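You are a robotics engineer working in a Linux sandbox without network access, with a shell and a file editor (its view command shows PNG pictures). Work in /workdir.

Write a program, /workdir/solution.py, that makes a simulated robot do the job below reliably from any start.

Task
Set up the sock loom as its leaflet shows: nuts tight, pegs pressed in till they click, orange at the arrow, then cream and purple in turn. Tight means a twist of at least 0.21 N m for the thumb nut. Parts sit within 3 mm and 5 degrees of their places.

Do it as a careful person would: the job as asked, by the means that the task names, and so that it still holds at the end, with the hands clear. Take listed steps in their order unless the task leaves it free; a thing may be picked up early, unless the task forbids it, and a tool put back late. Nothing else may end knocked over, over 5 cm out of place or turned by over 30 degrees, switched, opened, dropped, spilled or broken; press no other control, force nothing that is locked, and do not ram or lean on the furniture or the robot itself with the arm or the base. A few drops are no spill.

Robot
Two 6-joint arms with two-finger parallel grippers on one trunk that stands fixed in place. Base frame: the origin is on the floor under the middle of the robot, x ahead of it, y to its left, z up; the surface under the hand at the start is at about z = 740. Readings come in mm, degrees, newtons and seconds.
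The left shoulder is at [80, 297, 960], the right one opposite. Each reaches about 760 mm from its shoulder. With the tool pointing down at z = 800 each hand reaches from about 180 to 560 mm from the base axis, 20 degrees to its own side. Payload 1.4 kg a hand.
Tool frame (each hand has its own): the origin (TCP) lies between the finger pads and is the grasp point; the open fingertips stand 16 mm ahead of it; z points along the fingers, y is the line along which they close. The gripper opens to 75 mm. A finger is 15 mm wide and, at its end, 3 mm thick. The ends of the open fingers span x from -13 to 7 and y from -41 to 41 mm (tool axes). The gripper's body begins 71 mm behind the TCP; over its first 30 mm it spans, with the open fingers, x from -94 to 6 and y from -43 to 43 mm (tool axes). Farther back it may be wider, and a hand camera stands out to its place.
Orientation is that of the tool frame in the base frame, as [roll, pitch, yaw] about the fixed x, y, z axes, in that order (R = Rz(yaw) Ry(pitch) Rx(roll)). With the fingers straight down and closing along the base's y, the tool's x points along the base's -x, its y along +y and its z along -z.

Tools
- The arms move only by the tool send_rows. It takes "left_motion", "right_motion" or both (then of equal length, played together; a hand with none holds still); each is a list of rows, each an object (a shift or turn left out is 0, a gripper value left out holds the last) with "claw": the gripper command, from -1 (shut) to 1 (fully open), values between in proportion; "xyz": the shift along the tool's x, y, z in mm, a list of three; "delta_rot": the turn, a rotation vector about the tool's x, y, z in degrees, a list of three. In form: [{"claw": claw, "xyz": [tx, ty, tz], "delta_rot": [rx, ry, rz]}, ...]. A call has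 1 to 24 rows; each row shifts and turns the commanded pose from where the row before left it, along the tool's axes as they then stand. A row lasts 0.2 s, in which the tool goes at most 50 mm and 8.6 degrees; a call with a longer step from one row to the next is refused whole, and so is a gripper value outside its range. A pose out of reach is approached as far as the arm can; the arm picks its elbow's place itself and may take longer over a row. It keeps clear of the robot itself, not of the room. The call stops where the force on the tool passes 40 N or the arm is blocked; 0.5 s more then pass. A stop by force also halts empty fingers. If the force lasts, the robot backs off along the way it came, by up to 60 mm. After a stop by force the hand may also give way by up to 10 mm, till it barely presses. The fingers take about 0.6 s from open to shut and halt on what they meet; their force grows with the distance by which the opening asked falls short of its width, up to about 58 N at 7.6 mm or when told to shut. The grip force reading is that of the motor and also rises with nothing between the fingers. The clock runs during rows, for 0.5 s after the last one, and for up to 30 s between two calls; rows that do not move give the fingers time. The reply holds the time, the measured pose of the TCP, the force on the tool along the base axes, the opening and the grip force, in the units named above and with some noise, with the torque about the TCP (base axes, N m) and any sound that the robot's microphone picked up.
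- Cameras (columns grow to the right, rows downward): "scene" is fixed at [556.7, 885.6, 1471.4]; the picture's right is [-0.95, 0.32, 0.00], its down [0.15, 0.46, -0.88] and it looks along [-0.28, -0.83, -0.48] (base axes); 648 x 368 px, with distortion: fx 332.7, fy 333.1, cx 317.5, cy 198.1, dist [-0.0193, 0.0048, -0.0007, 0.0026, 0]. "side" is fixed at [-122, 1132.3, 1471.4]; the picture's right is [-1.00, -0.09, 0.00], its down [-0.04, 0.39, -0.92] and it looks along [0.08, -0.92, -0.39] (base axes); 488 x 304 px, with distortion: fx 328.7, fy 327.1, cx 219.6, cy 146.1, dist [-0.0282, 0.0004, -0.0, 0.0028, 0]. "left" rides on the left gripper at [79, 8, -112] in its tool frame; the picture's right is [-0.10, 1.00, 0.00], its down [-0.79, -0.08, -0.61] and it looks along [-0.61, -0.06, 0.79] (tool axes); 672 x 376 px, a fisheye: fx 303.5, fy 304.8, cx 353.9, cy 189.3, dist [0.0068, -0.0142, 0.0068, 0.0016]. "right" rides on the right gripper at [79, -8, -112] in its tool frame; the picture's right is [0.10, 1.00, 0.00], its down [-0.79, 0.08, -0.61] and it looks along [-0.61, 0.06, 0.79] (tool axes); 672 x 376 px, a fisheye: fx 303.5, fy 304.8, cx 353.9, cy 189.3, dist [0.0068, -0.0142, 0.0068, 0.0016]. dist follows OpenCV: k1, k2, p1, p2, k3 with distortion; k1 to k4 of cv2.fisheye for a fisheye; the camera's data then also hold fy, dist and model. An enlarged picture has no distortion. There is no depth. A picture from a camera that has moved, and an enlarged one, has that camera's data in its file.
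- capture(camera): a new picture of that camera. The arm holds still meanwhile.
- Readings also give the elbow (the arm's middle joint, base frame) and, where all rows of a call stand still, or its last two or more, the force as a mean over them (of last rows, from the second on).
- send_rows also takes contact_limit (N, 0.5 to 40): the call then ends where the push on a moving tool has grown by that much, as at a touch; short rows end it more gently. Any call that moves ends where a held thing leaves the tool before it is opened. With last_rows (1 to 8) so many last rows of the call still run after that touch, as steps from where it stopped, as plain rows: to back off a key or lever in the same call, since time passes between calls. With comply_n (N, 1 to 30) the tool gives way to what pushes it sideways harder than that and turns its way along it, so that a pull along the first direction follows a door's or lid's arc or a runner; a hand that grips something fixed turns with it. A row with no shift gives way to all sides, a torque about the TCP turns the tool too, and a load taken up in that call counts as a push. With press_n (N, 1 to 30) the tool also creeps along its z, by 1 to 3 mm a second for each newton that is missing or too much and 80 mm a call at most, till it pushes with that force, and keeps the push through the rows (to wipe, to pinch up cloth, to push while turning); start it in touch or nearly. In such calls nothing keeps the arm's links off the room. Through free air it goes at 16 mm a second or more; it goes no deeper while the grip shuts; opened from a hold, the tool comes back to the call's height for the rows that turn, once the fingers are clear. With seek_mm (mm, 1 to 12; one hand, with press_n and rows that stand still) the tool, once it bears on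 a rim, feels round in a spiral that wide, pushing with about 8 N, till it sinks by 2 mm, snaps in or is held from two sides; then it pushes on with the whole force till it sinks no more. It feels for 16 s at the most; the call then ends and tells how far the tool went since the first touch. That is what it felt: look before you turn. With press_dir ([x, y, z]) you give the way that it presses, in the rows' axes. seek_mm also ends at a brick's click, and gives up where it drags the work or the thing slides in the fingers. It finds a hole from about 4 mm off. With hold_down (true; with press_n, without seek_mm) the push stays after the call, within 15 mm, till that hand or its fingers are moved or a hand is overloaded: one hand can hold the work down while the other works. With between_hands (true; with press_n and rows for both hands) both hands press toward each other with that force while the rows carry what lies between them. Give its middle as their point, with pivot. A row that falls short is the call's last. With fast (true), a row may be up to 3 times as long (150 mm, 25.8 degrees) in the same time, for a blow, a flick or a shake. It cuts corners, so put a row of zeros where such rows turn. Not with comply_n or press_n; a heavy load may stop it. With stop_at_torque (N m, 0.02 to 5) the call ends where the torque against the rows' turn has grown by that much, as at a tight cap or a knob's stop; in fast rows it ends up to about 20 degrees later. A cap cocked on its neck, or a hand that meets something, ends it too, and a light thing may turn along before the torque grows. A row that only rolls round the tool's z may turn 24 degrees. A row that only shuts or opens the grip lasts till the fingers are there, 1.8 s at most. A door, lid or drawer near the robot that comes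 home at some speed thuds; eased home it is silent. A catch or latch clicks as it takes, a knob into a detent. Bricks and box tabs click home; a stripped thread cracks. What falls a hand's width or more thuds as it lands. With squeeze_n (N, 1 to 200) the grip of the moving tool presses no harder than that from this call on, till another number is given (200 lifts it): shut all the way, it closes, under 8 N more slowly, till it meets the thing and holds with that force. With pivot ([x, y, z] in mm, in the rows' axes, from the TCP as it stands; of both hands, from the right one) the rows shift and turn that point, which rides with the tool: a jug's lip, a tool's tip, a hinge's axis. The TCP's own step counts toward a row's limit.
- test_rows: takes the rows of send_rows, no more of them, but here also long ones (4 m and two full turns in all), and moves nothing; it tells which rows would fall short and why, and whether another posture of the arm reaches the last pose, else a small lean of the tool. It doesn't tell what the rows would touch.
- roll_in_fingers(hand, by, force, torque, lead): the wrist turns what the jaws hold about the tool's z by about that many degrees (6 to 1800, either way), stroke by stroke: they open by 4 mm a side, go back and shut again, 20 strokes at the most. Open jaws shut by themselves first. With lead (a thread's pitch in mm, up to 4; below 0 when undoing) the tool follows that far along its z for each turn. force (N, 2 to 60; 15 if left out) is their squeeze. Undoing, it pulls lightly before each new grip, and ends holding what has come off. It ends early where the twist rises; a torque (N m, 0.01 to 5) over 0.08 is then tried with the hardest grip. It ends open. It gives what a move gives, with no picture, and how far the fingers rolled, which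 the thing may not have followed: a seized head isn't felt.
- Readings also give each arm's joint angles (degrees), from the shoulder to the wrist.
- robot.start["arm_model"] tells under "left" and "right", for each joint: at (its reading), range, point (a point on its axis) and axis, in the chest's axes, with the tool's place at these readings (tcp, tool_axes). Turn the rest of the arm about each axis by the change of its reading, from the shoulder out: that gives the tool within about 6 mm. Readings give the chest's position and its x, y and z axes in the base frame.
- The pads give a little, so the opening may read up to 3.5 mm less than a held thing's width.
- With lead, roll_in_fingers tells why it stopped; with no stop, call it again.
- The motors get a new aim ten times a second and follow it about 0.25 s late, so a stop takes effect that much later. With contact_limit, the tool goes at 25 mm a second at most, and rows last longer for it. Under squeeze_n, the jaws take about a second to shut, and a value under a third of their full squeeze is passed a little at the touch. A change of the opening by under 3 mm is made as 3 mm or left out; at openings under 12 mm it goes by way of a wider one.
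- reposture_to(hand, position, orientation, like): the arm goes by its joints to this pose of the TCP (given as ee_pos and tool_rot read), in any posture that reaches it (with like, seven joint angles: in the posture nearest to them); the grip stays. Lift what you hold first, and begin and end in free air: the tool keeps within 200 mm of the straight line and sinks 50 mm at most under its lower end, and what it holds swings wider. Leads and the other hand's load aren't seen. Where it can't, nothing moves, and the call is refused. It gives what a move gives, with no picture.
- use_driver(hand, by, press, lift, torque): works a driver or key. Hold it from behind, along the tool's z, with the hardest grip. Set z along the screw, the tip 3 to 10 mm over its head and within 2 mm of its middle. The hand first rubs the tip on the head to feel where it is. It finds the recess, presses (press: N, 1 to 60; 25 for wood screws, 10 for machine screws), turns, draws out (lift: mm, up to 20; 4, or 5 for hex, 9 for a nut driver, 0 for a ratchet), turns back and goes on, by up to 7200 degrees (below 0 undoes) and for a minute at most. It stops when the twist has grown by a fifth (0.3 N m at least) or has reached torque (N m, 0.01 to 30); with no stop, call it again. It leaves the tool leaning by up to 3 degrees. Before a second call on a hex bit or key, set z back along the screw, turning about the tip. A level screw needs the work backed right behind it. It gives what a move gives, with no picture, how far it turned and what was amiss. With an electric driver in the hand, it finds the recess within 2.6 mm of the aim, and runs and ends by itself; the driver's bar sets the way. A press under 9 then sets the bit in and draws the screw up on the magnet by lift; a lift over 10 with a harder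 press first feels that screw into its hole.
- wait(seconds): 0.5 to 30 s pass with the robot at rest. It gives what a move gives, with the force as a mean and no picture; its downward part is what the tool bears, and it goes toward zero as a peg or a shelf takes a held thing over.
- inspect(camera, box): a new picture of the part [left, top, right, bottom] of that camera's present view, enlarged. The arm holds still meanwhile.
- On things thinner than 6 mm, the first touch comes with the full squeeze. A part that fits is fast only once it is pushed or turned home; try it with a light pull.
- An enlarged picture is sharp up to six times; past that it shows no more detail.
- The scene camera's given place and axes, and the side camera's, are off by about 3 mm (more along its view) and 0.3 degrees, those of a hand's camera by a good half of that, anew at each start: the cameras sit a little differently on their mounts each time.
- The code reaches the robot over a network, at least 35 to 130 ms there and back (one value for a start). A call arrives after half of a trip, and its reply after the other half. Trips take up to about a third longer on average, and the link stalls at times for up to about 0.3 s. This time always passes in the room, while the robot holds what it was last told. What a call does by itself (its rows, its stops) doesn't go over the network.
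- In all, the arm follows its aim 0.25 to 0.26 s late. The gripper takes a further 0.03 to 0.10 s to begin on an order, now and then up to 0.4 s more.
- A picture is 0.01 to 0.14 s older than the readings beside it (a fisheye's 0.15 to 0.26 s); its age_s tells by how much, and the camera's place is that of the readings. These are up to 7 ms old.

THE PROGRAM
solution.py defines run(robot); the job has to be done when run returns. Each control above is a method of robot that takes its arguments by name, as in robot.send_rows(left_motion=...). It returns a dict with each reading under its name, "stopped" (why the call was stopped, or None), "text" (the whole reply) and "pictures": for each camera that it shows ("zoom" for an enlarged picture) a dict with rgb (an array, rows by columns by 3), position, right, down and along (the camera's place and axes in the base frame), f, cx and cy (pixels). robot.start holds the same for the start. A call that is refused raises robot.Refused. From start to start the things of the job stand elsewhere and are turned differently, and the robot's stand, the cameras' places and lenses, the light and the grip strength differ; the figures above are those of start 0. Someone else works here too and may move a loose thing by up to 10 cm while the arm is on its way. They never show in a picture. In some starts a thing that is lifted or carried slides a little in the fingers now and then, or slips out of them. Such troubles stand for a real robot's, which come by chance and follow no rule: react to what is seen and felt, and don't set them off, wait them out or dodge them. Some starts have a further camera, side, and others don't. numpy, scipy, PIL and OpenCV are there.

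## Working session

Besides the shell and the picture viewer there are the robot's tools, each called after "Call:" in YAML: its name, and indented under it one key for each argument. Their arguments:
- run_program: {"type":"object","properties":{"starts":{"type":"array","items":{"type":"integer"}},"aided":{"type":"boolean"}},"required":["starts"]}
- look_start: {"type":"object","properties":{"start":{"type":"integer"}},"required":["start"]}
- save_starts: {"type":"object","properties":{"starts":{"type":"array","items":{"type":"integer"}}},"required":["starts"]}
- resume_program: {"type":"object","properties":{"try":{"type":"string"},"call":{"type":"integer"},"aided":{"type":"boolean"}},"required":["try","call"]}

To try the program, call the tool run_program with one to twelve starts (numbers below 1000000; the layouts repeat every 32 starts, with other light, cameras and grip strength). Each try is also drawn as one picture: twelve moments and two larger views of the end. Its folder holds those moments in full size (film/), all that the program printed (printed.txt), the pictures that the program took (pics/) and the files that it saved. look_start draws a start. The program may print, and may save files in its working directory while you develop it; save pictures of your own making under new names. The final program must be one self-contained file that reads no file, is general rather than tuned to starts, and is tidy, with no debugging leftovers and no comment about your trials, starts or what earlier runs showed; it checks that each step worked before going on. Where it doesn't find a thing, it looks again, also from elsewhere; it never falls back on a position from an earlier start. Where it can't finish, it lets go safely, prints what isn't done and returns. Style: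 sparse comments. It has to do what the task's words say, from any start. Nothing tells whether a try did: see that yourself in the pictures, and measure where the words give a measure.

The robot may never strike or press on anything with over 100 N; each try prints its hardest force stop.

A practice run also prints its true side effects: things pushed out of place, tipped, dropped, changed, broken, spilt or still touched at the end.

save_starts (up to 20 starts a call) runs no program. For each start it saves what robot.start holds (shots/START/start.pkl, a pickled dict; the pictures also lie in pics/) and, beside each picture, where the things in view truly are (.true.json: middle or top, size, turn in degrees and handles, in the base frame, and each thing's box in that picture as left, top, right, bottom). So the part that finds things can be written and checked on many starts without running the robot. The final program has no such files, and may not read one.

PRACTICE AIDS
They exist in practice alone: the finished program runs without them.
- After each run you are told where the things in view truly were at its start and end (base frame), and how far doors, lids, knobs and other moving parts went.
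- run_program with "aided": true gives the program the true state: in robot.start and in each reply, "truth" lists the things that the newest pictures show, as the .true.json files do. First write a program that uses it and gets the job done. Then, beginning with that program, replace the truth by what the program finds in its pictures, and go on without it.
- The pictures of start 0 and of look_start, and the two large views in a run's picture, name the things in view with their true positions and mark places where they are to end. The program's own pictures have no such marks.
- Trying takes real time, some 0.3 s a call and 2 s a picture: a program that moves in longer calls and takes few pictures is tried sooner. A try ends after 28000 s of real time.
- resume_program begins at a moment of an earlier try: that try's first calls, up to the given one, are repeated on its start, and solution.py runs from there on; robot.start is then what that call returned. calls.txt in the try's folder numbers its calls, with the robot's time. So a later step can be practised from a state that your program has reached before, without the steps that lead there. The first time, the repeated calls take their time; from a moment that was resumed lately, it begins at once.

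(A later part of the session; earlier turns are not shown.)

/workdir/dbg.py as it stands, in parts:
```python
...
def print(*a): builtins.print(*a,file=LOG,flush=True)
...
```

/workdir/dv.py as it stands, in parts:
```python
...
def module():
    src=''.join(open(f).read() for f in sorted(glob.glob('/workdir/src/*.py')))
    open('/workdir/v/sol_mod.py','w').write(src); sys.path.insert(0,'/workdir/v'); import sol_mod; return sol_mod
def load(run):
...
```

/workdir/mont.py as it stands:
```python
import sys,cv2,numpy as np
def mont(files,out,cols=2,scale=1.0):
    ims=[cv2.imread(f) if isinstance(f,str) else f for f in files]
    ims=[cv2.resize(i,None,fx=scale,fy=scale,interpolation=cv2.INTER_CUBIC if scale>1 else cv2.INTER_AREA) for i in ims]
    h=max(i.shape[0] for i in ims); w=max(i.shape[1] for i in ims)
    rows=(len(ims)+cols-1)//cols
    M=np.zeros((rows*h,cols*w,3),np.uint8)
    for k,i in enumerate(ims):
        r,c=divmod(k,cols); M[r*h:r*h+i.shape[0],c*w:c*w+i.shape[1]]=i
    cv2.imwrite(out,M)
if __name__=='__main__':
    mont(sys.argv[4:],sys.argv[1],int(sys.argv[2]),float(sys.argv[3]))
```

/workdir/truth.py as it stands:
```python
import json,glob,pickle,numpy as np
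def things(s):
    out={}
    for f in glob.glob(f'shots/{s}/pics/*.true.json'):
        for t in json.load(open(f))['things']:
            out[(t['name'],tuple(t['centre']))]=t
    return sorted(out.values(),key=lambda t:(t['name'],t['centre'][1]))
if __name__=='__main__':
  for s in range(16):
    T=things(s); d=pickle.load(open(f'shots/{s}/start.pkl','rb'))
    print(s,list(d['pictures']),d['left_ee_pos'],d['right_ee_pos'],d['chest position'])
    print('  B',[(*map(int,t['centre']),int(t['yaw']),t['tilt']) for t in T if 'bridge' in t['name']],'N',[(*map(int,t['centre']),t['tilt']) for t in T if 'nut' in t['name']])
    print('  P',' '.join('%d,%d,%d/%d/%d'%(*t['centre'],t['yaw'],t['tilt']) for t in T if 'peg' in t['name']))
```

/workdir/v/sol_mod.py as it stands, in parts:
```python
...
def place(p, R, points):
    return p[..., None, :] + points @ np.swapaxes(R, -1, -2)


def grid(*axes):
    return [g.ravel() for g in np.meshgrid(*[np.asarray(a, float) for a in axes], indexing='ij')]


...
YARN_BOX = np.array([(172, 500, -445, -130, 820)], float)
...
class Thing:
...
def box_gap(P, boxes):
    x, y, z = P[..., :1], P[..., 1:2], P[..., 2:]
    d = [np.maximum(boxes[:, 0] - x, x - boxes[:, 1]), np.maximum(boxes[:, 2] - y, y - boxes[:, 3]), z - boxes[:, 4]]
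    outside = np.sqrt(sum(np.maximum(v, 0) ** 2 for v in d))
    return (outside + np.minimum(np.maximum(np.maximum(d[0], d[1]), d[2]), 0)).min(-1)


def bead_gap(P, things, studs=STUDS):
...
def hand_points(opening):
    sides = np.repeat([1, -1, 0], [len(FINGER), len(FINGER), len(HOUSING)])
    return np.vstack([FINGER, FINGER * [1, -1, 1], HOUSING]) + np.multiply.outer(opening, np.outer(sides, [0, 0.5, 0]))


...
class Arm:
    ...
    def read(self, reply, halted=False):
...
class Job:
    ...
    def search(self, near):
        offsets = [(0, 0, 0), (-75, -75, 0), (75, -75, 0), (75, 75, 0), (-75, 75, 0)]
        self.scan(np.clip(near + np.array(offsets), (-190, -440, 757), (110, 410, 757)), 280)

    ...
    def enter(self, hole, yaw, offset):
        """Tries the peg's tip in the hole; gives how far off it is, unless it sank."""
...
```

```bash
cd /workdir && sed -n 205,250p runs/036_start25/log.txt | cut -c1-190; grep -h -A3 "CARRY.*\[ *1[4-9][0-9]\.\|PICK.*\[ *1[4-9][0-9]\." runs/034_*/log.txt runs/036_*/log.txt | grep -v "measure\|confirm\|swipe\|wall\|^--" | grep -v "17[34]\.[0-9] 1[45]" | cut -c1-150 | head -70
```

```text
   laid yaw 80 lean 20 side -0 [-149.7 -166.3  803.9]
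t2080 PICK right cream [-149.5 -157.7  757.8] h161 e-1 s0.87 yaw -19 lean -11 side -0 open 27 w 13 cost 6.7 d0.7 head v167
   got w 13.2 p [-2.6  0.4 10.3] b 80.0 side 0.0 
   swipe to 15.0 from 80
      wall [-133.9 -323.1  805. ] yaw -90 lean 35 side 0 gain -65 n 15
      measure 0.99 p [-2.6  0.   9.6] b 21.7 side 6.8 v169
      measure 0.99 p [-2.6 -0.1  9.6] b 21.7 side 6.9 v171
      measure 0.72 p [-2.5 -0.1  9.7] b 18.1 side 7.0 v172
   enter [ 33.  -60.1] yaw 20 q2 97 [0. 0.] seen [ 3.5 -0.1 -2.9] IN
      ! t2148 heard: snap
   press F 16 depth 10.6 SNAP ()
t2154 CARRY right cream [ -82.6 -353.5  758. ] h-3 e-2 s0.77 yaw -93 lean 10 side 2 open 67 w 51 cost 0.5 d0.7  v173
   got w 51.3 p [  1.5 -20.5  10.1] b -22.5 side 90.0 
   laid yaw 60 lean 20 side -0 [-105.6 -190.1  803.7]
   confirm cream [ -93.9 -174.4  758.1] h152 e-2 s0.81 True t2204
t2204 PICK right cream [ -94.3 -174.5  757.8] h150 e-1 s0.88 yaw -30 lean -11 side -0 open 27 w 13 cost 6.8 d0.7 head v177
   got w 13.2 p [-1.9  0.3 10.7] b 80.0 side -0.0 
   swipe to 15.0 from 80
      wall [ -86.1 -323.4  805.7] yaw -90 lean 35 side 0 gain -65 n 15
      measure 0.97 p [-1.7  0.2  9.8] b 18.1 side -1.6 v179
      measure 0.96 p [-1.7  0.2  9.8] b 18.0 side -1.5 v181
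      measure 0.64 p [-1.7  0.2  9.8] b 18.0 side -1.5 v182
   enter [-33.1  60.1] yaw 37 q2 91 [0. 0.] seen [ 1.3 -0.  -3.8] IN
      ! t2270 heard: snap
   press F 16 depth 11.4 SNAP ()
t2276 CARRY right cream [ 161.2 -178.5  746.8] h-91 e-1 s0.79 yaw -1 lean 40 side -1 open 67 w 51 cost 6.9 d0.7  v183
Trouble: the fingers do not get down
   recover t2294 [ 151.7 -178.5  761.9] w 66.6 v184 
t2310 CARRY right cream [ 161.7 -178.1  746.5] h-92 e1 s0.81 yaw -2 lean 40 side 1 open 59 w 51 cost 16.7 d0.7  v187
Trouble: the arm fell short of its aim
   recover t2327 [ 163.2 -181.3  828.3] w 66.3 v188 
t2342 CARRY right cream [ 161.8 -176.5  746.9] h-93 e-1 s0.62 yaw -3 lean 40 side -1 open 67 w 51 cost 26.1 d2.2  v191
Trouble: the fingers did not shut on the cream peg
   recover t2367 [ 148.4 -173.9  761.7] w 42.6 v192 
Trouble: no cream peg can be taken
   recover t2383 [ 83.3 -66.1 907.8] w 49.5 v195 
   confirm cream [ 166.8 -177.1  746.8] h-91 e-1 s0.75 True t2405
Trouble: no cream peg can be taken
   recover t2405 [ 108.3 -183.1  882.5] w 56.4 v199 
Trouble: no cream peg can be taken
   recover t2419 [ 75.6 -78.9 907.6] w 56.4 v202 
Trouble: no cream peg can be taken
   recover t2438 [-31.5  28.3 914. ] w 56.4 v206 
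t2486 survey {'brown': 0, 'brass': 0, 'orange': 0, 'purple': 0, 'cream': 1, None: 0} v218
Trouble: no cream peg can be taken
   recover t2486 [ 42.3 -36.2 892.5] w 56.4 v218 
t2832 CARRY right cream [ 153.4 -284.5  746.8] h105 e-1 s0.59 yaw 7 lean 40 side 1 open 59 w 51 cost 8.9 d0.7  v250
   got w 51.1 p [  2.  -19.3  14. ] b 51.5 side 90.0 
   laid yaw -0 lean 20 side -0 [-130.5  105.6  804.2]
t2882 PICK left cream [-136.7  107.   758.1] h99 e-1 s0.75 yaw -81 lean -11 side -0 open 27 w 13 cost 6.7 d0.7 head v253
t2843 CARRY right cream [ 151.8 -359.9  746.6] h84 e-0 s0.68 yaw 2 lean 45 side 0 open 67 w 51 cost 4.4 d0.7  v214
   got w 51.1 p [  3.4 -19.3  11.5] b -69.1 side 90.0 
   laid yaw -0 lean 20 side -0 [-177.9 -190.2  805.2]
t2893 PICK right cream [-176.5 -189.9  758.1] h85 e-2 s0.76 yaw -95 lean -12 side -0 open 27 w 13 cost 10.3 d0.7 head v217
t3156 CARRY right cream [ 161.2 -269.6  746.9] h84 e-1 s0.77 yaw 2 lean 40 side 1 open 59 w 51 cost 12.4 d0.7  v250
   got w 51.1 p [ -2.7 -19.4  16.1] b -61.1 side 90.0 
   laid yaw 20 lean 20 side 0 [-136.6 -165.6  806.8]
t1632 CARRY left purple [171.3 227.1 746.8] h-98 e-1 s0.74 yaw -0 lean 30 side -1 open 67 w 51 cost 2.6 d0.7  v112
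   got w 51.1 p [-4.9 19.9 14.7] b -104.7 side -90.0 
   laid yaw -100 lean 19 side -0 [-124.1  -40.8  805.1]
t1677 PICK right purple [-126.3  -50.4  758. ] h162 e-2 s0.75 yaw -18 lean -12 side -0 open 27 w 13 cost 6.7 d0.7 head v115
t1404 CARRY left purple [161.4 303.6 747.3] h-100 e-2 s0.86 yaw -2 lean 30 side -2 open 67 w 51 cost 2.2 d0.7  v103
   got w 51.2 p [ 2.1 20.5 12.2] b -66.8 side -90.0 
   laid yaw -119 lean 20 side 0 [-102.4  190.5  808. ]
t1451 PICK right purple [-99.8 194.6 758.1] h142 e-2 s0.82 yaw 142 lean 32 side 0 open 27 w 13 cost 6.9 d0.7 head v106
t2200 CARRY right cream [ 157.8 -265.3  747.2] h74 e-2 s0.67 yaw -8 lean 40 side 2 open 59 w 51 cost 10.6 d0.7  v186
   got w 51.2 p [ -0.5 -18.8  15.2] b -67.9 side 90.0 
   laid yaw 20 lean 21 side 0 [-131.1   -1.2  810.7]
t2276 survey {'brown': 0, 'brass': 0, 'orange': 0, 'purple': 0, 'cream': 1, None: 0} v199
t2441 CARRY right cream [ 152.3 -316.4  747.4] h98 e-2 s0.80 yaw -0 lean 40 side 2 open 67 w 51 cost 2.0 d0.7  v192
   got w 51.1 p [  0.2 -20.3  12.8] b 12.1 side 90.0 
   laid yaw 80 lean 20 side -1 [-124.  -165.1  807.2]
t2482 PICK right cream [-132.2 -168.   757.8] h178 e-1 s0.82 yaw -2 lean -6 side -0 open 27 w 13 cost 6.9 d0.7 head v195
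t3116 CARRY right cream [ 145.8 -261.9  754.1] h-172 e-22 s0.85 yaw 15 lean 38 side -17 open 38 w 10 cost 11.3 d0.7  v254
   got w 9.9 p [-8.6  0.4 38.2] b 150.0 side -0.0 
   laid yaw -40 lean 60 side 1 [-137.2   14.   829. ]
t1993 PICK right cream [ 151.6 -198.4  751.2] h-48 e19 s0.77 yaw -52 lean 26 side 9 open 27 w 13 cost 10.4 d0.7 head v160
   got w 13.5 p [ 0.6  0.3 13.7] b -45.0 side -0.0 
t2276 CARRY right cream [ 161.2 -178.5  746.8] h-91 e-1 s0.79 yaw -1 lean 40 side -1 open 67 w 51 cost 6.9 d0.7  v183
Trouble: the fingers do not get down
   recover t2294 [ 151.7 -178.5  761.9] w 66.6 v184 
t2310 CARRY right cream [ 161.7 -178.1  746.5] h-92 e1 s0.81 yaw -2 lean 40 side 1 open 59 w 51 cost 16.7 d0.7  v187
Trouble: the arm fell short of its aim
   recover t2327 [ 163.2 -181.3  828.3] w 66.3 v188 
t2342 CARRY right cream [ 161.8 -176.5  746.9] h-93 e-1 s0.62 yaw -3 lean 40 side -1 open 67 w 51 cost 26.1 d2.2  v191
Trouble: the fingers did not shut on the cream peg
   recover t2367 [ 148.4 -173.9  761.7] w 42.6 v192 
Trouble: no cream peg can be taken
t3122 CARRY right cream [167.8  71.8 747. ] h-92 e-2 s0.35 yaw -2 lean 45 side -2 open 59 w 51 cost 13.3 d0.7  v317
Trouble: the fingers did not shut on the cream peg
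   recover t3144 [154.8  73.  757.5] w 43.2 v318 
Trouble: the fingers did not shut on the cream peg
   recover t3464 [163.3 151.1 758.2] w 43.2 v356 
Trouble: the fingers did not shut on the cream peg
   recover t3526 [162.  147.8 757.2] w 43.2 v365 
Trouble: the fingers did not shut on the cream peg
   recover t3569 [162.5 143.2 757.7] w 43.2 v369 
Trouble: the fingers did not shut on the cream peg
   recover t3644 [163.9 143.6 760.6] w 44.4 v376 
Trouble: no cream peg can be taken
t2245 CARRY right cream [ 161.1 -317.   746.9] h-98 e-1 s0.59 yaw 0 lean 40 side -1 open 67 w 51 cost 7.6 d0.7  v172
   got w 51.0 p [-1.4 20.3 17.4] b -16.2 side -90.0 
   laid yaw 120 lean 20 side -0 [-121.3   47.   811.2]
t1370 CARRY left purple [165.6 356.7 746.7] h-72 e-1 s0.77 yaw 10 lean 40 side -1 open 67 w 51 cost 14.3 d0.7  v92
   got w 51.3 p [-1.2 19.3 14.7] b 34.8 side -90.0 
   laid yaw 0 lean 19 side 1 [-158.2   31.1  803.4]
t1415 PICK right purple [-142.8   30.7  758.1] h-81 e1 s0.70 yaw 99 lean -4 side 0 open 27 w 13 cost 6.9 d0.7 head v95
```

```bash
cd /workdir && cat dv.py | head -50; cat t18.py | head -60; cat > t33.py <<'E'
import dv,numpy as np
S=dv.module()
from sol_mod import *
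np.set_printoptions(precision=1,suppress=True,linewidth=170)
V=dv.load('runs/036_start25')
for i in (183,184,187,191):
    d=V[i]; print(i,d['tag'],d['t'],d['tool'][0],d['holes'],d['edges'])
d=V[183]
things=[Thing(k,c,p,R,s) for k,c,p,R,s in d['things']]
print([(t.colour,t.p) for t in things if t.colour and abs(t.p[1]+170)<70])
R=d['tool'][1]; p=np.array([151.7,-178.5,761.9])
cam=np.stack(grid((73,86,99),(-20,-10,0,10,20),(-100,-113,-127)),-1)
P=place(p,R,cam); g=bead_gap(P,[t for t in things if t.colour])
print(np.c_[cam,P,g][np.argsort(g)[:8]])
P=place(p,R,hand_points(67)); g=box_gap(P,YARN_BOX); print(np.c_[hand_points(67),P,g][np.argsort(g)[:4]])
E
python3 t33.py
```

```text
import sys,pickle,glob,cv2,numpy as np
from mont import mont
import importlib.util
def module():
    src=''.join(open(f).read() for f in sorted(glob.glob('/workdir/src/*.py')))
    open('/workdir/v/sol_mod.py','w').write(src); sys.path.insert(0,'/workdir/v'); import sol_mod; return sol_mod
def load(run):
    V=[];f=open(f'/workdir/runs/{run}/views.pkl','rb')
    while True:
        try: V.append(pickle.load(f))
        except EOFError: break
    F=sorted(glob.glob(f'/workdir/runs/{run}/pics/*zoom*.png'),key=lambda s:int(s.split('/')[-1].split('_')[0]))
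    W={d['n']:d for d in V}; V=[]
    for n,name in enumerate(F): V.append(dict(W[n] if n in W else V[-1],file=name,n=n))
    try:
        f=open(f'/workdir/runs/{run}/extra.pkl','rb')
        while True:
            n,T=pickle.load(f); V[n].setdefault('extra',[]).extend(T)
    except (EOFError,FileNotFoundError): pass
    try:
        f=open(f'/workdir/runs/{run}/after.pkl','rb')
        while True:
            n,T=pickle.load(f); V[n]['things']=T
    except (EOFError,FileNotFoundError): pass
    for d in V:
        if d.get('held'):
            k,c,p,R,s=d['held'];P,Q=d['tool'];d['things']=d['things']+[(k,c,P+Q@p,Q@R,s)]
    return V
def view(S,d):
    d=dict(d);d['rgb']=cv2.imread(d['file'])[...,::-1]
    v=S.View(d,d.get('mount') or S.camera_mount(d['hand']),d['opening']);v.pos,v.axes=d['pos'],d['axes'];v.raw=d['rgb'][...,::-1].copy();return v
def draw(S,v,im,things,col=(0,255,0)):
    for k,c,p,R,s in things:
        for part in S.SHAPES[k]:
            uv=v.project(S.place(p,R,part))
            if np.abs(uv).max()<3000: cv2.polylines(im,[cv2.convexHull((uv*8).astype(np.int32))],True,col,1,cv2.LINE_AA,3)
if __name__=='__main__':
    S=module();V=load(sys.argv[1]);ims=[]
    for i in sys.argv[4:]:
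        d=V[int(i.rstrip('te'))];v=view(S,d);im=v.raw
        if i.endswith('t'): draw(S,v,im,d['things']+d.get('extra',[]))
        if i.endswith('e'): draw(S,v,im,d.get('extra',[]))
        if d.get('mask'): im[v.free<.5]//=2
        im=im[::-1,::-1].copy();cv2.putText(im,'%s %s'%(i,d['tag']),(10,30),0,1,(0,0,255),2);ims.append(im)
    mont(ims,'/workdir/v/a.png',int(sys.argv[2]),float(sys.argv[3]))
# planner coverage for the gutter and for bridges behind the loom
from t6 import *
def best(j,t):
    for d in (0,1.5,3):
        for a in j.arms: a.daring=d
        g,a=min(((j.choose(a,t,False),a) for a in j.arms),key=lambda x:x[0].cost)
        if np.isfinite(g.cost):
            R=g.R;y=S.heading(R[:,1])-90; Q=S.rot('z',-y)@R
            return 'd%.0f c%.0f %s y%.0f L%.0f s%.0f o%.0f w%.0f q%.0f'%(d,g.cost,a.hand[0],(y+180)%360-180,np.degrees(np.arctan2(Q[0,2],-Q[2,2])),np.degrees(np.arcsin(R[2,1])),g.opening,g.width,a.joints(g.p,g.R)[2])+(' al%.0f'%((g.p+R@S.pad_point(45.,4.)-t.middle())@t.R[:,0]) if t.kind=='bridge' else '')
    return 'NONE'
if __name__=='__main__':
  if sys.argv[1]=='b':
    for o in ((590,-40),(590,-140),(540,-40),(540,-140)):
      for x,y,h in ((94,-55,87),(94,-55,110),(100,-130,90),(105,-130,70),(113,-160,113),(110,60,90),(110,120,80),(100,0,90)):
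        j=job(o); u=S.Thing('bridge','brown',[0,0,0],S.rot('z',h)); u.p=np.array([x,y,757.])-u.middle(); j.things[:]=[u]
        print(o,(x,y,h),best(j,u),flush=True)
  else:
    for o in ((590,-40),(540,-40),(540,-140),(490,-90),(440,-40),(390,-90)):
      for x,y,h in ((151,-361,86),(160,-268,80),(153,-284,95),(164,-330,90),(147,-300,90),(147,-200,90),(176,225,90),(147,280,90),(160,300,50),(155,-220,45)):
        j=job(o); u=peg((x,y),h); j.things[:]=[u]
        for a in j.arms: a.backdrop.foot=186.
        print(o,(x,y,h),best(j,u),flush=True)Traceback (most recent call last):
  File "/workdir/t33.py", line 5, in <module>
    V=dv.load('runs/036_start25')
  File "/workdir/dv.py", line 8, in load
    V=[];f=open(f'/workdir/runs/{run}/views.pkl','rb')
           ~~~~^^^^^^^^^^^^^^^^^^^^^^^^^^^^^^^^^^^^^^^
FileNotFoundError: [Errno 2] No such file or directory: '/workdir/runs/runs/036_start25/views.pkl'
```

```bash
cd /workdir && sed -i "s#runs/036#036#" t33.py && python3 t33.py; sed -n 1,40p t6.py
```

```text
183 take 2283.8 [ 147.2 -185.8  789.8] 0 16
184 recover 2303.8 [  97.1 -214.8  909.1] 3 90
187 take 2320.2 [ 163.3 -181.9  826.9] 0 22
191 take 2351.9 [ 145.6 -177.4  782.4] 0 9
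[('brown', array([   0., -173.,  771.])), ('brass', array([   0., -173.,  786.])), ('cream', array([   0. , -119. ,  806.8])), ('cream', array([ 161.5, -158.7,  746.4]))]
[[  99.     0.  -100.    11.8 -173.3  776.2   -2.2]
 [  99.     0.  -113.     3.6 -172.8  786.2    1. ]
 [  99.   -10.  -100.    11.5 -183.3  776.4    1.2]
 [  99.    10.  -100.    12.2 -163.3  775.9    1.5]
 [  99.   -10.  -113.     3.2 -182.7  786.5    1.5]
 [  99.    10.  -113.     3.9 -162.8  786.     1.5]
 [  99.    20.  -100.    12.5 -153.3  775.7    4.5]
 [  99.   -20.  -100.    11.1 -193.3  776.7    5.8]]
[[ -50.    48.8  -33.   171.1 -129.   817.9    1.4]
 [ -44.5   46.4  -27.   170.6 -131.5  809.9    1.4]
 [ -50.    33.5  -33.   170.5 -144.2  818.3    1.5]
 [ -44.5   33.5  -27.   170.1 -144.4  810.2    1.9]]
# planner coverage on layouts like the seen ones (true places, random headings, settled on the ground)
from t1 import *
import truth,sys
def job(o):
    j=S.Job.__new__(S.Job);j.things=[];j.arms=[A(h,j.things,o) for h in S.SIDE];j.arm=j.arms[0];j.rng=np.random.default_rng(0);j.failed=[];j.relays=0;j.fitters={};j.bold=0;return j
def drop(t,tilts):
    best=None
    for R in tilts:
        u=t.moved(t.p,R); u.p=u.p+t.middle()-u.middle()
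        P=np.vstack([S.place(u.p,u.R,s) for s in S.SHAPES[t.kind]]+([S.place(u.p,u.R,np.stack(S.grid(np.linspace(-26,66,12),np.linspace(-21.5,21.5,12),[-12]),-1))] if t.kind=='bridge' else [S.place(u.p,u.R,S.lathe(*[(z,5.6) for z in range(-30,-5,3)]))] if t.kind=='peg' else []))
        u.p=u.p+(S.floor_at(P)-P[:,2]).max()*S.UP
        if best is None or u.middle()[2]<best.middle()[2]-1e-6: best=u
    return best
def peg(xy,h,c='purple'):
    t=S.Thing('peg',c,[0,0,0],np.eye(3)); t.p=np.r_[xy,760]-t.middle()
    return drop(t,[S.peg_frame(S.rot('z',h)@S.rot('y',e)@[1,0,0]) for e in sorted(range(-40,41,1),key=abs)])
def scene(s,rng):
    o=np.array(ORG[s]); out=[]
    for t in truth.things(s):
        xy=np.array(t['centre'][:2])-o
        if 'peg' in t['name']:
            if t['tilt']==0: out.append(S.peg_in(np.r_[xy,S.RACK_Z],'purple')); continue
            for k in range(40):
                u=peg(xy,rng.uniform(0,360))
                if abs(u.middle()[2]-t['centre'][2])<1.6+k/8 and all(S.overlap(u,v)<0 for v in out): break
            out.append(u)
        elif 'nut' in t['name']: out.append(S.Thing('nut','brass',np.r_[xy,S.MAT_Z+15],np.eye(3)))
        else:
            u=S.Thing('bridge','brown',[0,0,0],S.rot('z',t['yaw'])); u.p=np.r_[xy,760]-u.middle()
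            out.append(drop(u,[S.rot('z',t['yaw'])@S.rot('x',a) for a in ((t['tilt'],-t['tilt']))]))
    return out
if __name__=='__main__':
    rng=np.random.default_rng(int(sys.argv[1]))
    for s in range(16):
        j=job(ORG[s]); j.things[:]=scene(s,rng); t0=time.time(); bad=[]
        for t in j.things:
            if t.standing(): continue
            c=min(j.choose(a,t,False).cost for a in j.arms)
            if c>15: bad.append('%s %s h%.0f e%.0f c%.0f'%(t.kind,t.middle().round(),S.heading(-t.R[:,2] if t.kind=='peg' else t.R[:,0]),np.degrees(np.arcsin(t.R[2,2])),c))
        print(s,ORG[s],'%.0fs'%(time.time()-t0),*bad,sep=' | ',flush=True)
```

```bash
cd /workdir && for r in runs/036_* runs/034_*; do case $r in *start25|*start137|*start67|*start134) continue;; esac; grep -h "Trouble" $r/log.txt; done | sed 's/[0-9.]\+/N/g; s/cream\|purple\|orange/X/' | sort | uniq -c | sort -rn; for r in runs/036_*; do echo "== $r"; case $r in *start25) continue;; esac; grep -B2 -A1 "Trouble" $r/log.txt | grep -v "^--\|measure\|confirm\|  wall" | cut -c1-140; done | head -150
```

```text
     13 Trouble: the fingers do not get down
      9 Trouble: stopped in row N (right hand): the held thing left the tool; the commanded pose is now the measured one
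      8 Trouble: the peg is not to be made out in the fingers
      8 Trouble: stopped in row N (left hand): the held thing left the tool; the commanded pose is now the measured one
      7 Trouble: the X peg is not where it was
      5 Trouble: the pose is out of reach
      4 Trouble: the fingers did not shut on the bridge
      4 Trouble: the fingers did not shut on the X peg
      3 Trouble: the peg does not go in
      3 Trouble: the bridge is not where it was
      2 Trouble: the fingers missed the nut
      1 Trouble: the fingers did not shut on the thumb nut
      1 Trouble: the arm fell short of its aim
      1 Trouble: the X peg cannot be taken as planned
      1 Trouble: stopped in row N (right hand): the force on the tool passed its limit at N N (the readings are from after the stop); the commanded pose is now the measured one
== runs/036_start16
== runs/036_start17
   on stud yaw 91 lean -6 side -3 t254
t254 PICK right brown [-106.4 -206.8  760. ] h-111 e-1 s0.88 yaw 69 lean 12 side 4 open 60 w 43 cost 0.0 d0.7  v44
Trouble: the fingers do not get down
   recover t275 [-104.  -182.   767.7] w 59.7 v45 
   press F 16 depth 9.7 SNAP ()
t1290 PICK left purple [-183.5  319.5  757.2] h-103 e1 s0.73 yaw 77 lean -29 side 0 open 20 w 13 cost 15.2 d0.7 head v99
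Trouble: the fingers do not get down
   recover t1310 [-176.1  337.   779.9] w 19.9 v100 
== runs/036_start18
   tight right yaw 100 lean 0 side 1 42 [0.08, 0.07, 0.08, 0.08, 0.05, 0.1, 0.13, 0.09, 0.1, 0.09, 0.43, 0.33, 0.45, 0.54]
t521 PICK left brass [-156.1   45.6  759.1] h0 e-0 s0.70 yaw -90 lean 35 side -0 open 45 w 27 cost 1.0 d0.7  v39
Trouble: the fingers did not shut on the thumb nut
   recover t544 [-155.7   50.8  771.2] w 18.0 v40 
   draws_out False  w 12.9 t1131 v66
t1135 PICK right orange STAND [-33.  90. 790.] h-180 e90 s0.50 yaw 30 lean 20 side 0 open 23 w 13 cost 2.4 d0.7 head v66
Trouble: the orange peg is not where it was
   recover t1146 [-39.1  93.7 855.3] w 48.3 v67 
   press F 16 depth 9.6 SNAP ()
t2634 CARRY right cream [  89.7 -419.9  753.5] h104 e-21 s0.84 yaw -83 lean 40 side 17 open 38 w 10 cost 10.8 d0.7  v211
Trouble: the fingers did not shut on the cream peg
   recover t2657 [  82.  -410.4  769.4] w 13.2 v212 
t2677 CARRY right cream [  88.4 -420.   753.5] h102 e-21 s0.95 yaw -59 lean 41 side 7 open 26 w 10 cost 11.0 d0.7  v215
Trouble: the fingers did not shut on the cream peg
   recover t2699 [  84.7 -414.5  762.5] w 13.2 v216 
t2713 CARRY right cream [  88.4 -420.   753.5] h102 e-21 s0.95 yaw -66 lean 31 side 24 open 38 w 10 cost 12.7 d0.7  v219
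Trouble: the fingers did not shut on the cream peg
   recover t2735 [  80.5 -415.4  765.1] w 12.6 v220 
== runs/036_start19
   press F 20 depth 9.6 SNAP ()
t2523 PICK right cream [  -9.6 -363.9  757.9] h-34 e-1 s0.84 yaw -34 lean 37 side 10 open 20 w 13 cost 21.1 d0.7 head v180
Trouble: the fingers do not get down
   recover t2542 [ -30.8 -354.   771.5] w 19.6 v181 
== runs/036_start20
   on stud yaw 90 lean -6 side -5 t183
t183 PICK right brown [-190.3  109.5  756.1] h-160 e1 s0.86 yaw 20 lean -1 side -1 open 51 w 43 cost 8.9 d0.7  v31
Trouble: the bridge is not where it was
   recover t189 [-189.4  113.3  801.8] w 51.4 v32 
Trouble: the peg is not to be made out in the fingers
   recover t1346 [-116.8  329.9  833. ] w 12.9 v93 
Trouble: the peg is not to be made out in the fingers
   recover t1421 [-34.5 125.2 833.8] w 12.6 v98 
Trouble: the peg is not to be made out in the fingers
   recover t1615 [ -92.6 -265.1  832.2] w 12.6 v113 
== runs/036_start21
   on stud yaw 90 lean 5 side -6 t173
t173 CARRY right brown [117.9 -45.1 756.6] h105 e0 s0.83 yaw -40 lean 49 side 8 open 72 w 43 cost 16.9 d0.7  v30
Trouble: the fingers did not shut on the bridge
   recover t202 [108.  -42.8 774.4] w 34.3 v31 
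t219 CARRY right brown [124.1 -44.7 756.6] h112 e-0 s0.89 yaw -33 lean 51 side 10 open 72 w 43 cost 18.3 d0.7  v34
Trouble: the fingers did not shut on the bridge
   recover t245 [125.3 -61.2 774. ] w 34.6 v35 
t323 PICK left brown [-144.9  164.3  756.3] h-87 e1 s0.93 yaw -87 lean 41 side -0 open 51 w 43 cost 2.1 d0.7  v42
Trouble: the fingers do not get down
   recover t349 [-148.9  200.6  772.7] w 51.2 v43 
== runs/036_start22
Trouble: the peg is not to be made out in the fingers
   recover t1125 [-118.6 -263.2  834.3] w 12.8 v65 
   laid yaw -60 lean 20 side 0 [-129.6  164.5  803.9]
t1384 PICK right purple [-127.3  160.5  757.9] h120 e-1 s0.80 yaw -60 lean -11 side -0 open 27 w 13 cost 7.1 d0.7 head v85
Trouble: the purple peg is not where it was
   recover t1395 [-118.6  146.2  802.5] w 47.9 v86 
== runs/036_start23
   tight left yaw 65 lean 0 side 0 46 [0.1, 0.09, 0.07, 0.08, 0.1, 0.04, 0.21, 0.25, 0.15, 0.33, 0.36, 0.38, 0.42, 0.53]
t824 PICK left orange [-24.4 352.4 758.3] h-179 e5 s0.79 yaw -0 lean 0 side -10 open 20 w 13 cost 20.0 d0.7 head v44
Trouble: the fingers do not get down
   recover t839 [ -3.7 354.3 777. ] w 20.3 v45 
Trouble: the peg does not go in
   recover t1206 [-41.6  93.8 835.3] w 13.0 v142 
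   enter [  0. 119.] yaw 40 q2 90 [-1.7 -0.3] seen [ 1.1  0.1 -2.5] miss
Trouble: the peg does not go in
   recover t2869 [ -6.  114.3 831.9] w 13.3 v339 
== runs/036_start24
   got w 42.2 p [-9.9 -1.1 14.5] 
   recover t282 [ 66.1 -15.  901.2] w 33.7 v29 
   laid yaw 120 lean 40 side -1 [-105.1  103.   805.3]
Trouble: the arm fell short of its aim
   recover t357 [ 17.8 188.1 906.2] w 74.9 v40 
   got w 42.6 p [ 7.9  0.1 -0.5] 
   recover t466 [ 84.4 -10.1 829.4] w 34.3 v55 
   recover t1038 [-42.6  28.  832.9] w 0.0 v84 
   on stud yaw 33 lean 26 side -1 t1109
t1109 tighten [  0. 173. 785.]
Trouble: the fingers missed the nut
   recover t1260 [  2.1 172.  802.9] w 15.2 v94 
== runs/036_start25
== runs/036_start26
t272 tighten [   0. -173.  785.]
      ! t296 right hand out of reach, approached as far as the arm can: row 1 (row 1: the arm can't take that pose from this posture; short 
Trouble: the pose is out of reach
   recover t297 [   0.3 -172.9  794.1] w 43.7 v37 
t315 tighten [   0. -173.  785.]
      ! t529 right hand out of reach, approached as far as the arm can: row 1 (row 1: the arm can't take that pose from this posture; short 
Trouble: the pose is out of reach
   recover t530 [  -0.2 -173.3  791.6] w 44.2 v42 
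== runs/036_start27
t1193 PICK left purple [-30.1 234.4 762.2] h-41 e2 s0.73 yaw -41 lean 33 side 10 open 27 w 13 cost 22.0 d0.7 head v75
   recover t1213 [-51.2 248.4 778.5] w 0.0 v76 
   press F 16 depth 10.5 SNAP ()
t1329 CARRY left purple [ 47.  355.  757.8] h8 e-1 s0.83 yaw 8 lean 32 side -18 open 38 w 10 cost 6.1 d0.7  v88
Trouble: the fingers did not shut on the purple peg
   recover t1353 [ 38.5 353.8 775.8] w 8.7 v89 
```

```bash
cd /workdir && grep -v "^      measure\|wall" runs/036_start23/log.txt | awk '/t824 /,/t1500 /' | cut -c1-130 | head -60; for r in runs/036_* runs/034_*; do echo $r $(grep -c "enter.*IN" $r/log.txt) in $(grep -c "enter.*miss" $r/log.txt) miss $(grep END $r/log.txt | cut -c1-10); done
```

```text
t824 PICK left orange [-24.4 352.4 758.3] h-179 e5 s0.79 yaw -0 lean 0 side -10 open 20 w 13 cost 20.0 d0.7 head v44
Trouble: the fingers do not get down
   recover t839 [ -3.7 354.3 777. ] w 20.3 v45 
t857 CARRY left orange [-24.1 351.5 757.9] h-176 e-2 s0.48 yaw 94 lean 15 side 2 open 67 w 51 cost 0.7 d0.7  v49
   got w 51.2 p [ -0.3 -19.6  11.4] b -95.6 side 90.0 
   laid yaw -20 lean 20 side -0 [-105.3  160.7  805.5]
t896 PICK left orange [-102.   159.7  757.8] h69 e-1 s0.55 yaw -111 lean -11 side -0 open 27 w 13 cost 7.1 d0.7 head v52
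   got w 13.3 p [-4.3 -0.6 10.6] b 60.0 side 0.0 
   swipe to 15.0 from 60
   enter [-33.   90.1] yaw -32 q2 94 [0. 0.] seen [-1.2  0.  -3.9] IN
   press F 16 depth 11.4 none ()
      ! t963 stopped in row 10 (left hand): the force on the tool passed its limit at 44 N (the readings are from after the stop);
   rock F 14 depth 37.0 none ()
   draws_out True  w 13.0 t981 v77
   swipe to 15.0 from 0
   swipe to 15.0 from 4
   swipe to 15.0 from -1
   swipe to 20.0 from -15
   swipe to 20.0 from -13
   enter [-33.  90.] yaw -32 q2 82 [-0.1  0.1] seen [-11.4  -2.  -14.7] miss
   enter [-33.  90.] yaw -32 q2 85 [1.2 0.7] seen [ -9.9  -0.9 -14. ] miss
   enter [-33.  90.] yaw -32 q2 92 [0.9 1.3] seen [-11.1   2.5 -14.8] miss
   swipe to 15.0 from -2
   swipe to 15.0 from -1
   enter [-33.3  90.2] yaw -32 q2 79 [1.2 0.7] seen [ -9.8   0.5 -12.3] miss
   enter [-33.3  90.2] yaw -32 q2 79 [1.4 0. ] seen [ -9.2  -0.7 -12.6] miss
   enter [-32.9  90.1] yaw -32 q2 81 [1.1 0.8] seen [-10.4   1.  -13.5] miss
Trouble: the peg does not go in
   recover t1206 [-41.6  93.8 835.3] w 13.0 v142 
   draws_out True  w 13.0 t1210 v142
   laid yaw 80 lean -28 side -0 [-99.8 127.5 806.2]
   confirm orange [-104.1  102.6  756.5] h-104 e5 s0.78 True t1234
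t1234 PICK left orange [-104.1  103.4  757.8] h-104 e-1 s0.73 yaw 76 lean -11 side -0 open 27 w 13 cost 7.1 d0.7 head v145
   got w 13.7 p [-1.5 -0.4 11.4] b 80.0 side -0.0 
   swipe to 20.0 from 80
   enter [-32.9  90.1] yaw -32 q2 74 [0. 0.] seen [ 2.2 -0.6 -4.1] IN
      ! t1288 heard: snap
   press F 16 depth 11.4 SNAP ()
t1294 PICK left purple STAND [ -9. 275. 779.] h-180 e90 s0.84 yaw -90 lean 25 side 0 open 23 w 13 cost 1.9 d0.7 head v151
   got w 13.8 p [ 0.6 -0.6  8.6] b 25.0 side 0.0 
   enter [-33.   30.1] yaw -37 q2 74 [0. 0.] seen [ 1.1 -0.2 -2.3] IN
      ! t1333 heard: snap
   press F 16 depth 10.0 SNAP ()
t1339 PICK left purple STAND [ 25. 320. 779.] h-180 e90 s0.87 yaw 60 lean 25 side 0 open 23 w 13 cost 3.1 d0.7 head v155
   got w 13.8 p [-0.7  0.1  8.9] b 25.0 side 0.0 
   enter [33. 90.] yaw -28 q2 66 [0. 0.] seen [ 1.7 -0.  -3. ] IN
      ! t1383 heard: snap
   press F 16 depth 10.4 SNAP ()
t1389 PICK left purple [-54.1 406.7 756.5] h109 e6 s0.84 yaw -71 lean -4 side 0 open 27 w 13 cost 9.5 d0.7 head v159
   got w 13.3 p [-3.1 -1.  10.3] b 70.0 side -0.0 
   swipe to 30.0 from 70
   swipe to 30.0 from 50
   enter [-33. -30.] yaw -42 q2 74 [0. 0.] seen [ 2.3 -0.1 -3. ] IN
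      ! t1468 heard: snap
   press F 16 depth 10.1 SNAP ()
t1475 PICK right purple [-181.6  282.4  757.3] h82 e0 s0.80 yaw 82 lean 45 side 0 open 20 w 13 cost 9.1 d0.7 head v167
   got w 13.3 p [ 2.4  0.1 13.2] b -45.0 side -0.0 
   swipe to 15.0 from -45
   enter [-33.1 -90. ] yaw 22 q2 86 [0. 0.] seen [-1.7  0.1 -0.3] miss
   enter [-33.1 -89.9] yaw 23 q2 87 [ 0.5 -0. ] seen [ 1.3 -0.  -3. ] IN
runs/036_start16 19 in 6 miss END t2367
runs/036_start17 17 in 4 miss END t2242
runs/036_start18 20 in 6 miss END t2886
runs/036_start19 19 in 10 miss END t3678
runs/036_start20 19 in 8 miss END t2736
runs/036_start21 18 in 2 miss END t2780
runs/036_start22 18 in 0 miss END t2488
runs/036_start23 19 in 26 miss END t3239
runs/036_start24 19 in 14 miss END t3413
runs/036_start25 17 in 8 miss END t3753
runs/036_start26 17 in 4 miss END t2380
runs/036_start27 17 in 4 miss END t2634
runs/034_start103 18 in 2 miss END t2576
runs/034_start111 17 in 21 miss END t2966
runs/034_start133 18 in 8 miss END t3414
runs/034_start134 15 in 7 miss END t2813
runs/034_start137 0 in 0 miss END t981 o
runs/034_start43 18 in 7 miss END t2537
runs/034_start44 18 in 2 miss END t2616
runs/034_start46 18 in 8 miss END t2735
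runs/034_start64 20 in 12 miss END t2760
runs/034_start67 0 in 0 miss END t520 o
runs/034_start72 18 in 10 miss END t3181
runs/034_start74 19 in 10 miss END t3046
```

```bash
cd /workdir && awk '/t896 /,/t1234 /' runs/036_start23/log.txt | cut -c1-130 | head -50; python3 dv.py 036_start23 3 0.6 54t 56t 57t 58t 78t 80t
```

```text
t896 PICK left orange [-102.   159.7  757.8] h69 e-1 s0.55 yaw -111 lean -11 side -0 open 27 w 13 cost 7.1 d0.7 head v52
   got w 13.3 p [-4.3 -0.6 10.6] b 60.0 side 0.0 
   swipe to 15.0 from 60
      wall [-109.   266.1  807.9] yaw -90 lean 25 side 0 gain -45 n 11
      measure 0.77 p [-1.9  0.2 10.6] b 24.7 side -0.2 v54
      measure 0.74 p [-0.4  0.3 11.6] b 23.8 side -0.4 v56
      measure 0.79 p [-0.3  0.1 11.7] b 18.0 side 0.2 v57
      measure 0.75 p [-1.   0.2 11.3] b 25.1 side 0.1 v59
      measure 0.78 p [-1.9  0.2 10.5] b 27.3 side 0.1 v60
      measure 0.81 p [-1.5  0.3 10.8] b 26.3 side -0.2 v62
      measure 0.77 p [-1.8  0.3 10.9] b 26.7 side -0.2 v63
      measure 0.69 p [-1.8  0.3 10.9] b 26.7 side -0.2 v64
   enter [-33.   90.1] yaw -32 q2 94 [0. 0.] seen [-1.2  0.  -3.9] IN
   press F 16 depth 11.4 none ()
      ! t963 stopped in row 10 (left hand): the force on the tool passed its limit at 44 N (the readings are from after the stop);
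   rock F 14 depth 37.0 none ()
   draws_out True  w 13.0 t981 v77
      measure 0.55 p [-1.8  0.3 10.9] b 26.7 side -0.2 v78
      measure 0.75 p [-2.1  1.4 10.8] b 7.6 side -6.8 v79
      measure 0.80 p [-3.7  0.6  9.2] b 11.5 side -5.0 v81
      measure 0.73 p [-4.9 -0.3  7.8] b 0.1 side 1.4 v82
   swipe to 15.0 from 0
      wall [-60.7 101.4 815.1] yaw 0 lean 15 side 0 gain 15 n 4
      measure 0.83 p [-5.3 -0.1  7.8] b 3.8 side 1.2 v84
   swipe to 15.0 from 4
      wall [-61.1 101.2 814.9] yaw 0 lean 15 side 0 gain 11 n 4
      measure 0.80 p [-5.  -4.   8.1] b -1.1 side 7.5 v86
   swipe to 15.0 from -1
      wall [-60.9 105.1 815.4] yaw 0 lean 15 side 0 gain 16 n 5
      measure 0.77 p [-4.3 -4.   8.5] b 19.1 side 5.1 v88
      measure 0.67 p [-4.3 -4.   8.5] b 19.1 side 5.1 v90
      measure 0.78 p [-3.8 -2.9  9. ] b -14.8 side 4.7 v91
   swipe to 20.0 from -15
      wall [-56.6 104.  816.4] yaw 0 lean 15 side 0 gain 35 n 8
      measure 0.84 p [-4.3 -3.8  8.5] b -13.4 side 4.8 v93
   swipe to 20.0 from -13
      wall [-60.9 104.9 815.3] yaw 0 lean 20 side 0 gain 33 n 8
      measure 0.74 p [-4.6 -3.   8.8] b 25.5 side 9.1 v95
      measure 0.68 p [-4.6 -3.   8.8] b 25.5 side 9.1 v97
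      measure 0.77 p [-5.6 -1.1  7.9] b 15.3 side 1.2 v98
      measure 0.75 p [-5.7  0.1  7.8] b 21.7 side -1.2 v100
      measure 0.75 p [-5.4  0.8  8.4] b 17.6 side -3.6 v101
      measure 0.58 p [-5.4  0.8  8.4] b 17.6 side -3.6 v102
   enter [-33.  90.] yaw -32 q2 82 [-0.1  0.1] seen [-11.4  -2.  -14.7] miss
      measure 0.77 p [-6.   0.4  7.9] b 24.1 side -1.8 v104
      measure 0.73 p [-6.2  0.8  8.5] b 19.7 side -3.6 v105
      measure 0.47 p [-6.2  0.8  8.5] b 19.7 side -3.6 v106
   enter [-33.  90.] yaw -32 q2 85 [1.2 0.7] seen [ -9.9  -0.9 -14. ] miss
      measure 0.76 p [-6.3  0.1  8.4] b 24.3 side -1.5 v108
      measure 0.75 p [-6.1  0.5  8.2] b 24.1 side -2.0 v109
```

View /workdir/v/a.png

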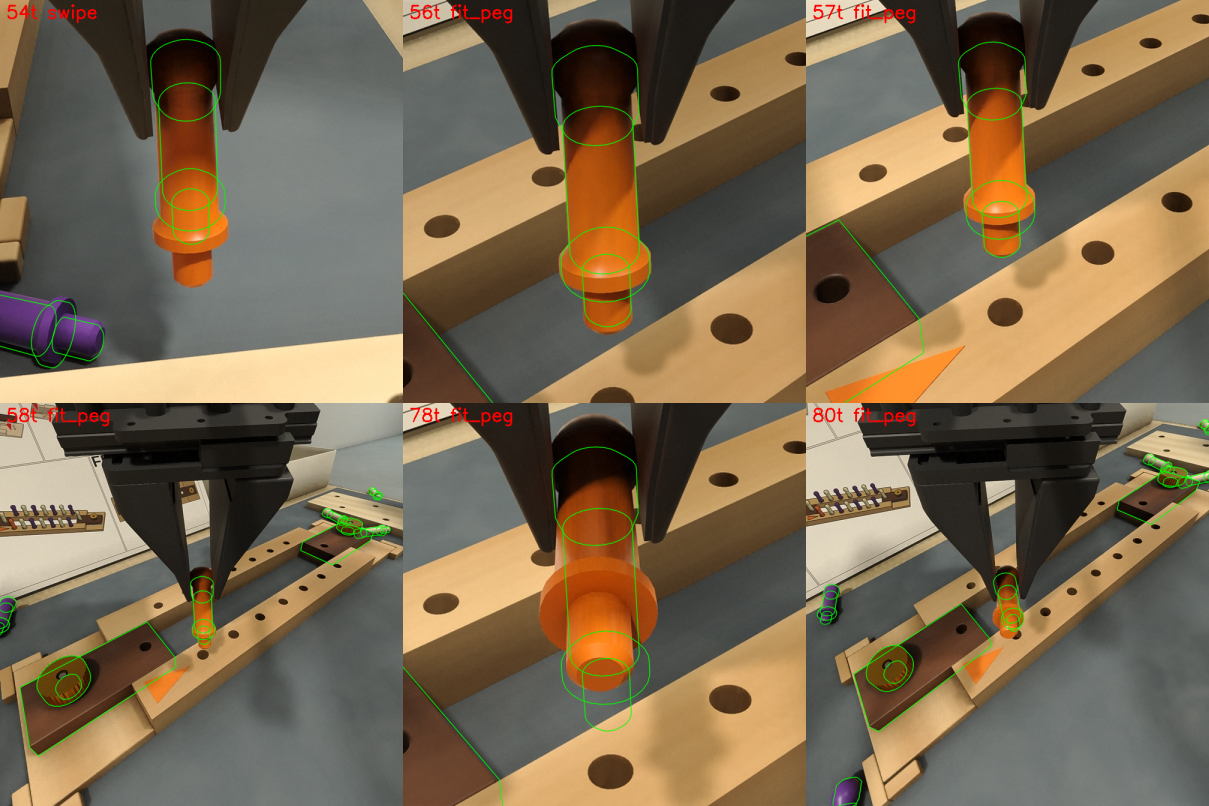

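```bash
cd /workdir && cat > t34.py <<'E'
import glob,re,collections
H=collections.defaultdict(lambda:[0,0,0]); low=[]
for f in sorted(glob.glob('runs/03[46]_*/log.txt')):
    L=open(f).read().split('\n'); col=None
    for i,l in enumerate(L):
        m=re.search(r'PICK \w+ (\w+)',l)
        if m: col=m.group(1)
        if l.startswith('   enter'):
            ms=[x for x in L[i-4:i] if 'measure' in x]
            if len(ms)<2: continue
            s=float(ms[-2].split()[1]); k=min(int(s*20),19)/20
            ok='IN' in l; H[col,k][0 if ok else 1]+=1
            if s<0.85: low.append((f[5:-8],col,s,ms[-2].split()[-1],ok))
for k in sorted(H): print(k,H[k][:2])
print(low)
E
python3 t34.py
```

```text
('cream', 0.75) [0, 3]
('cream', 0.8) [0, 2]
('cream', 0.85) [5, 12]
('cream', 0.9) [20, 14]
('cream', 0.95) [188, 81]
('orange', 0.7) [0, 2]
('orange', 0.75) [1, 4]
('orange', 0.8) [1, 0]
('orange', 0.85) [3, 0]
('orange', 0.9) [8, 1]
('orange', 0.95) [12, 2]
('purple', 0.85) [9, 1]
('purple', 0.9) [47, 22]
('purple', 0.95) [104, 35]
[('036_start18', 'orange', 0.84, 'v62', True), ('036_start23', 'orange', 0.77, 'v63', True), ('036_start23', 'orange', 0.75, 'v101', False), ('036_start23', 'orange', 0.73, 'v105', False), ('036_start23', 'orange', 0.75, 'v109', False), ('036_start23', 'orange', 0.73, 'v123', False), ('036_start23', 'orange', 0.75, 'v127', False), ('036_start23', 'orange', 0.77, 'v134', False), ('036_start23', 'cream', 0.82, 'v283', False), ('036_start23', 'cream', 0.84, 'v325', False), ('036_start23', 'cream', 0.78, 'v329', False), ('036_start23', 'cream', 0.76, 'v333', False), ('036_start23', 'cream', 0.77, 'v337', False)]
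```

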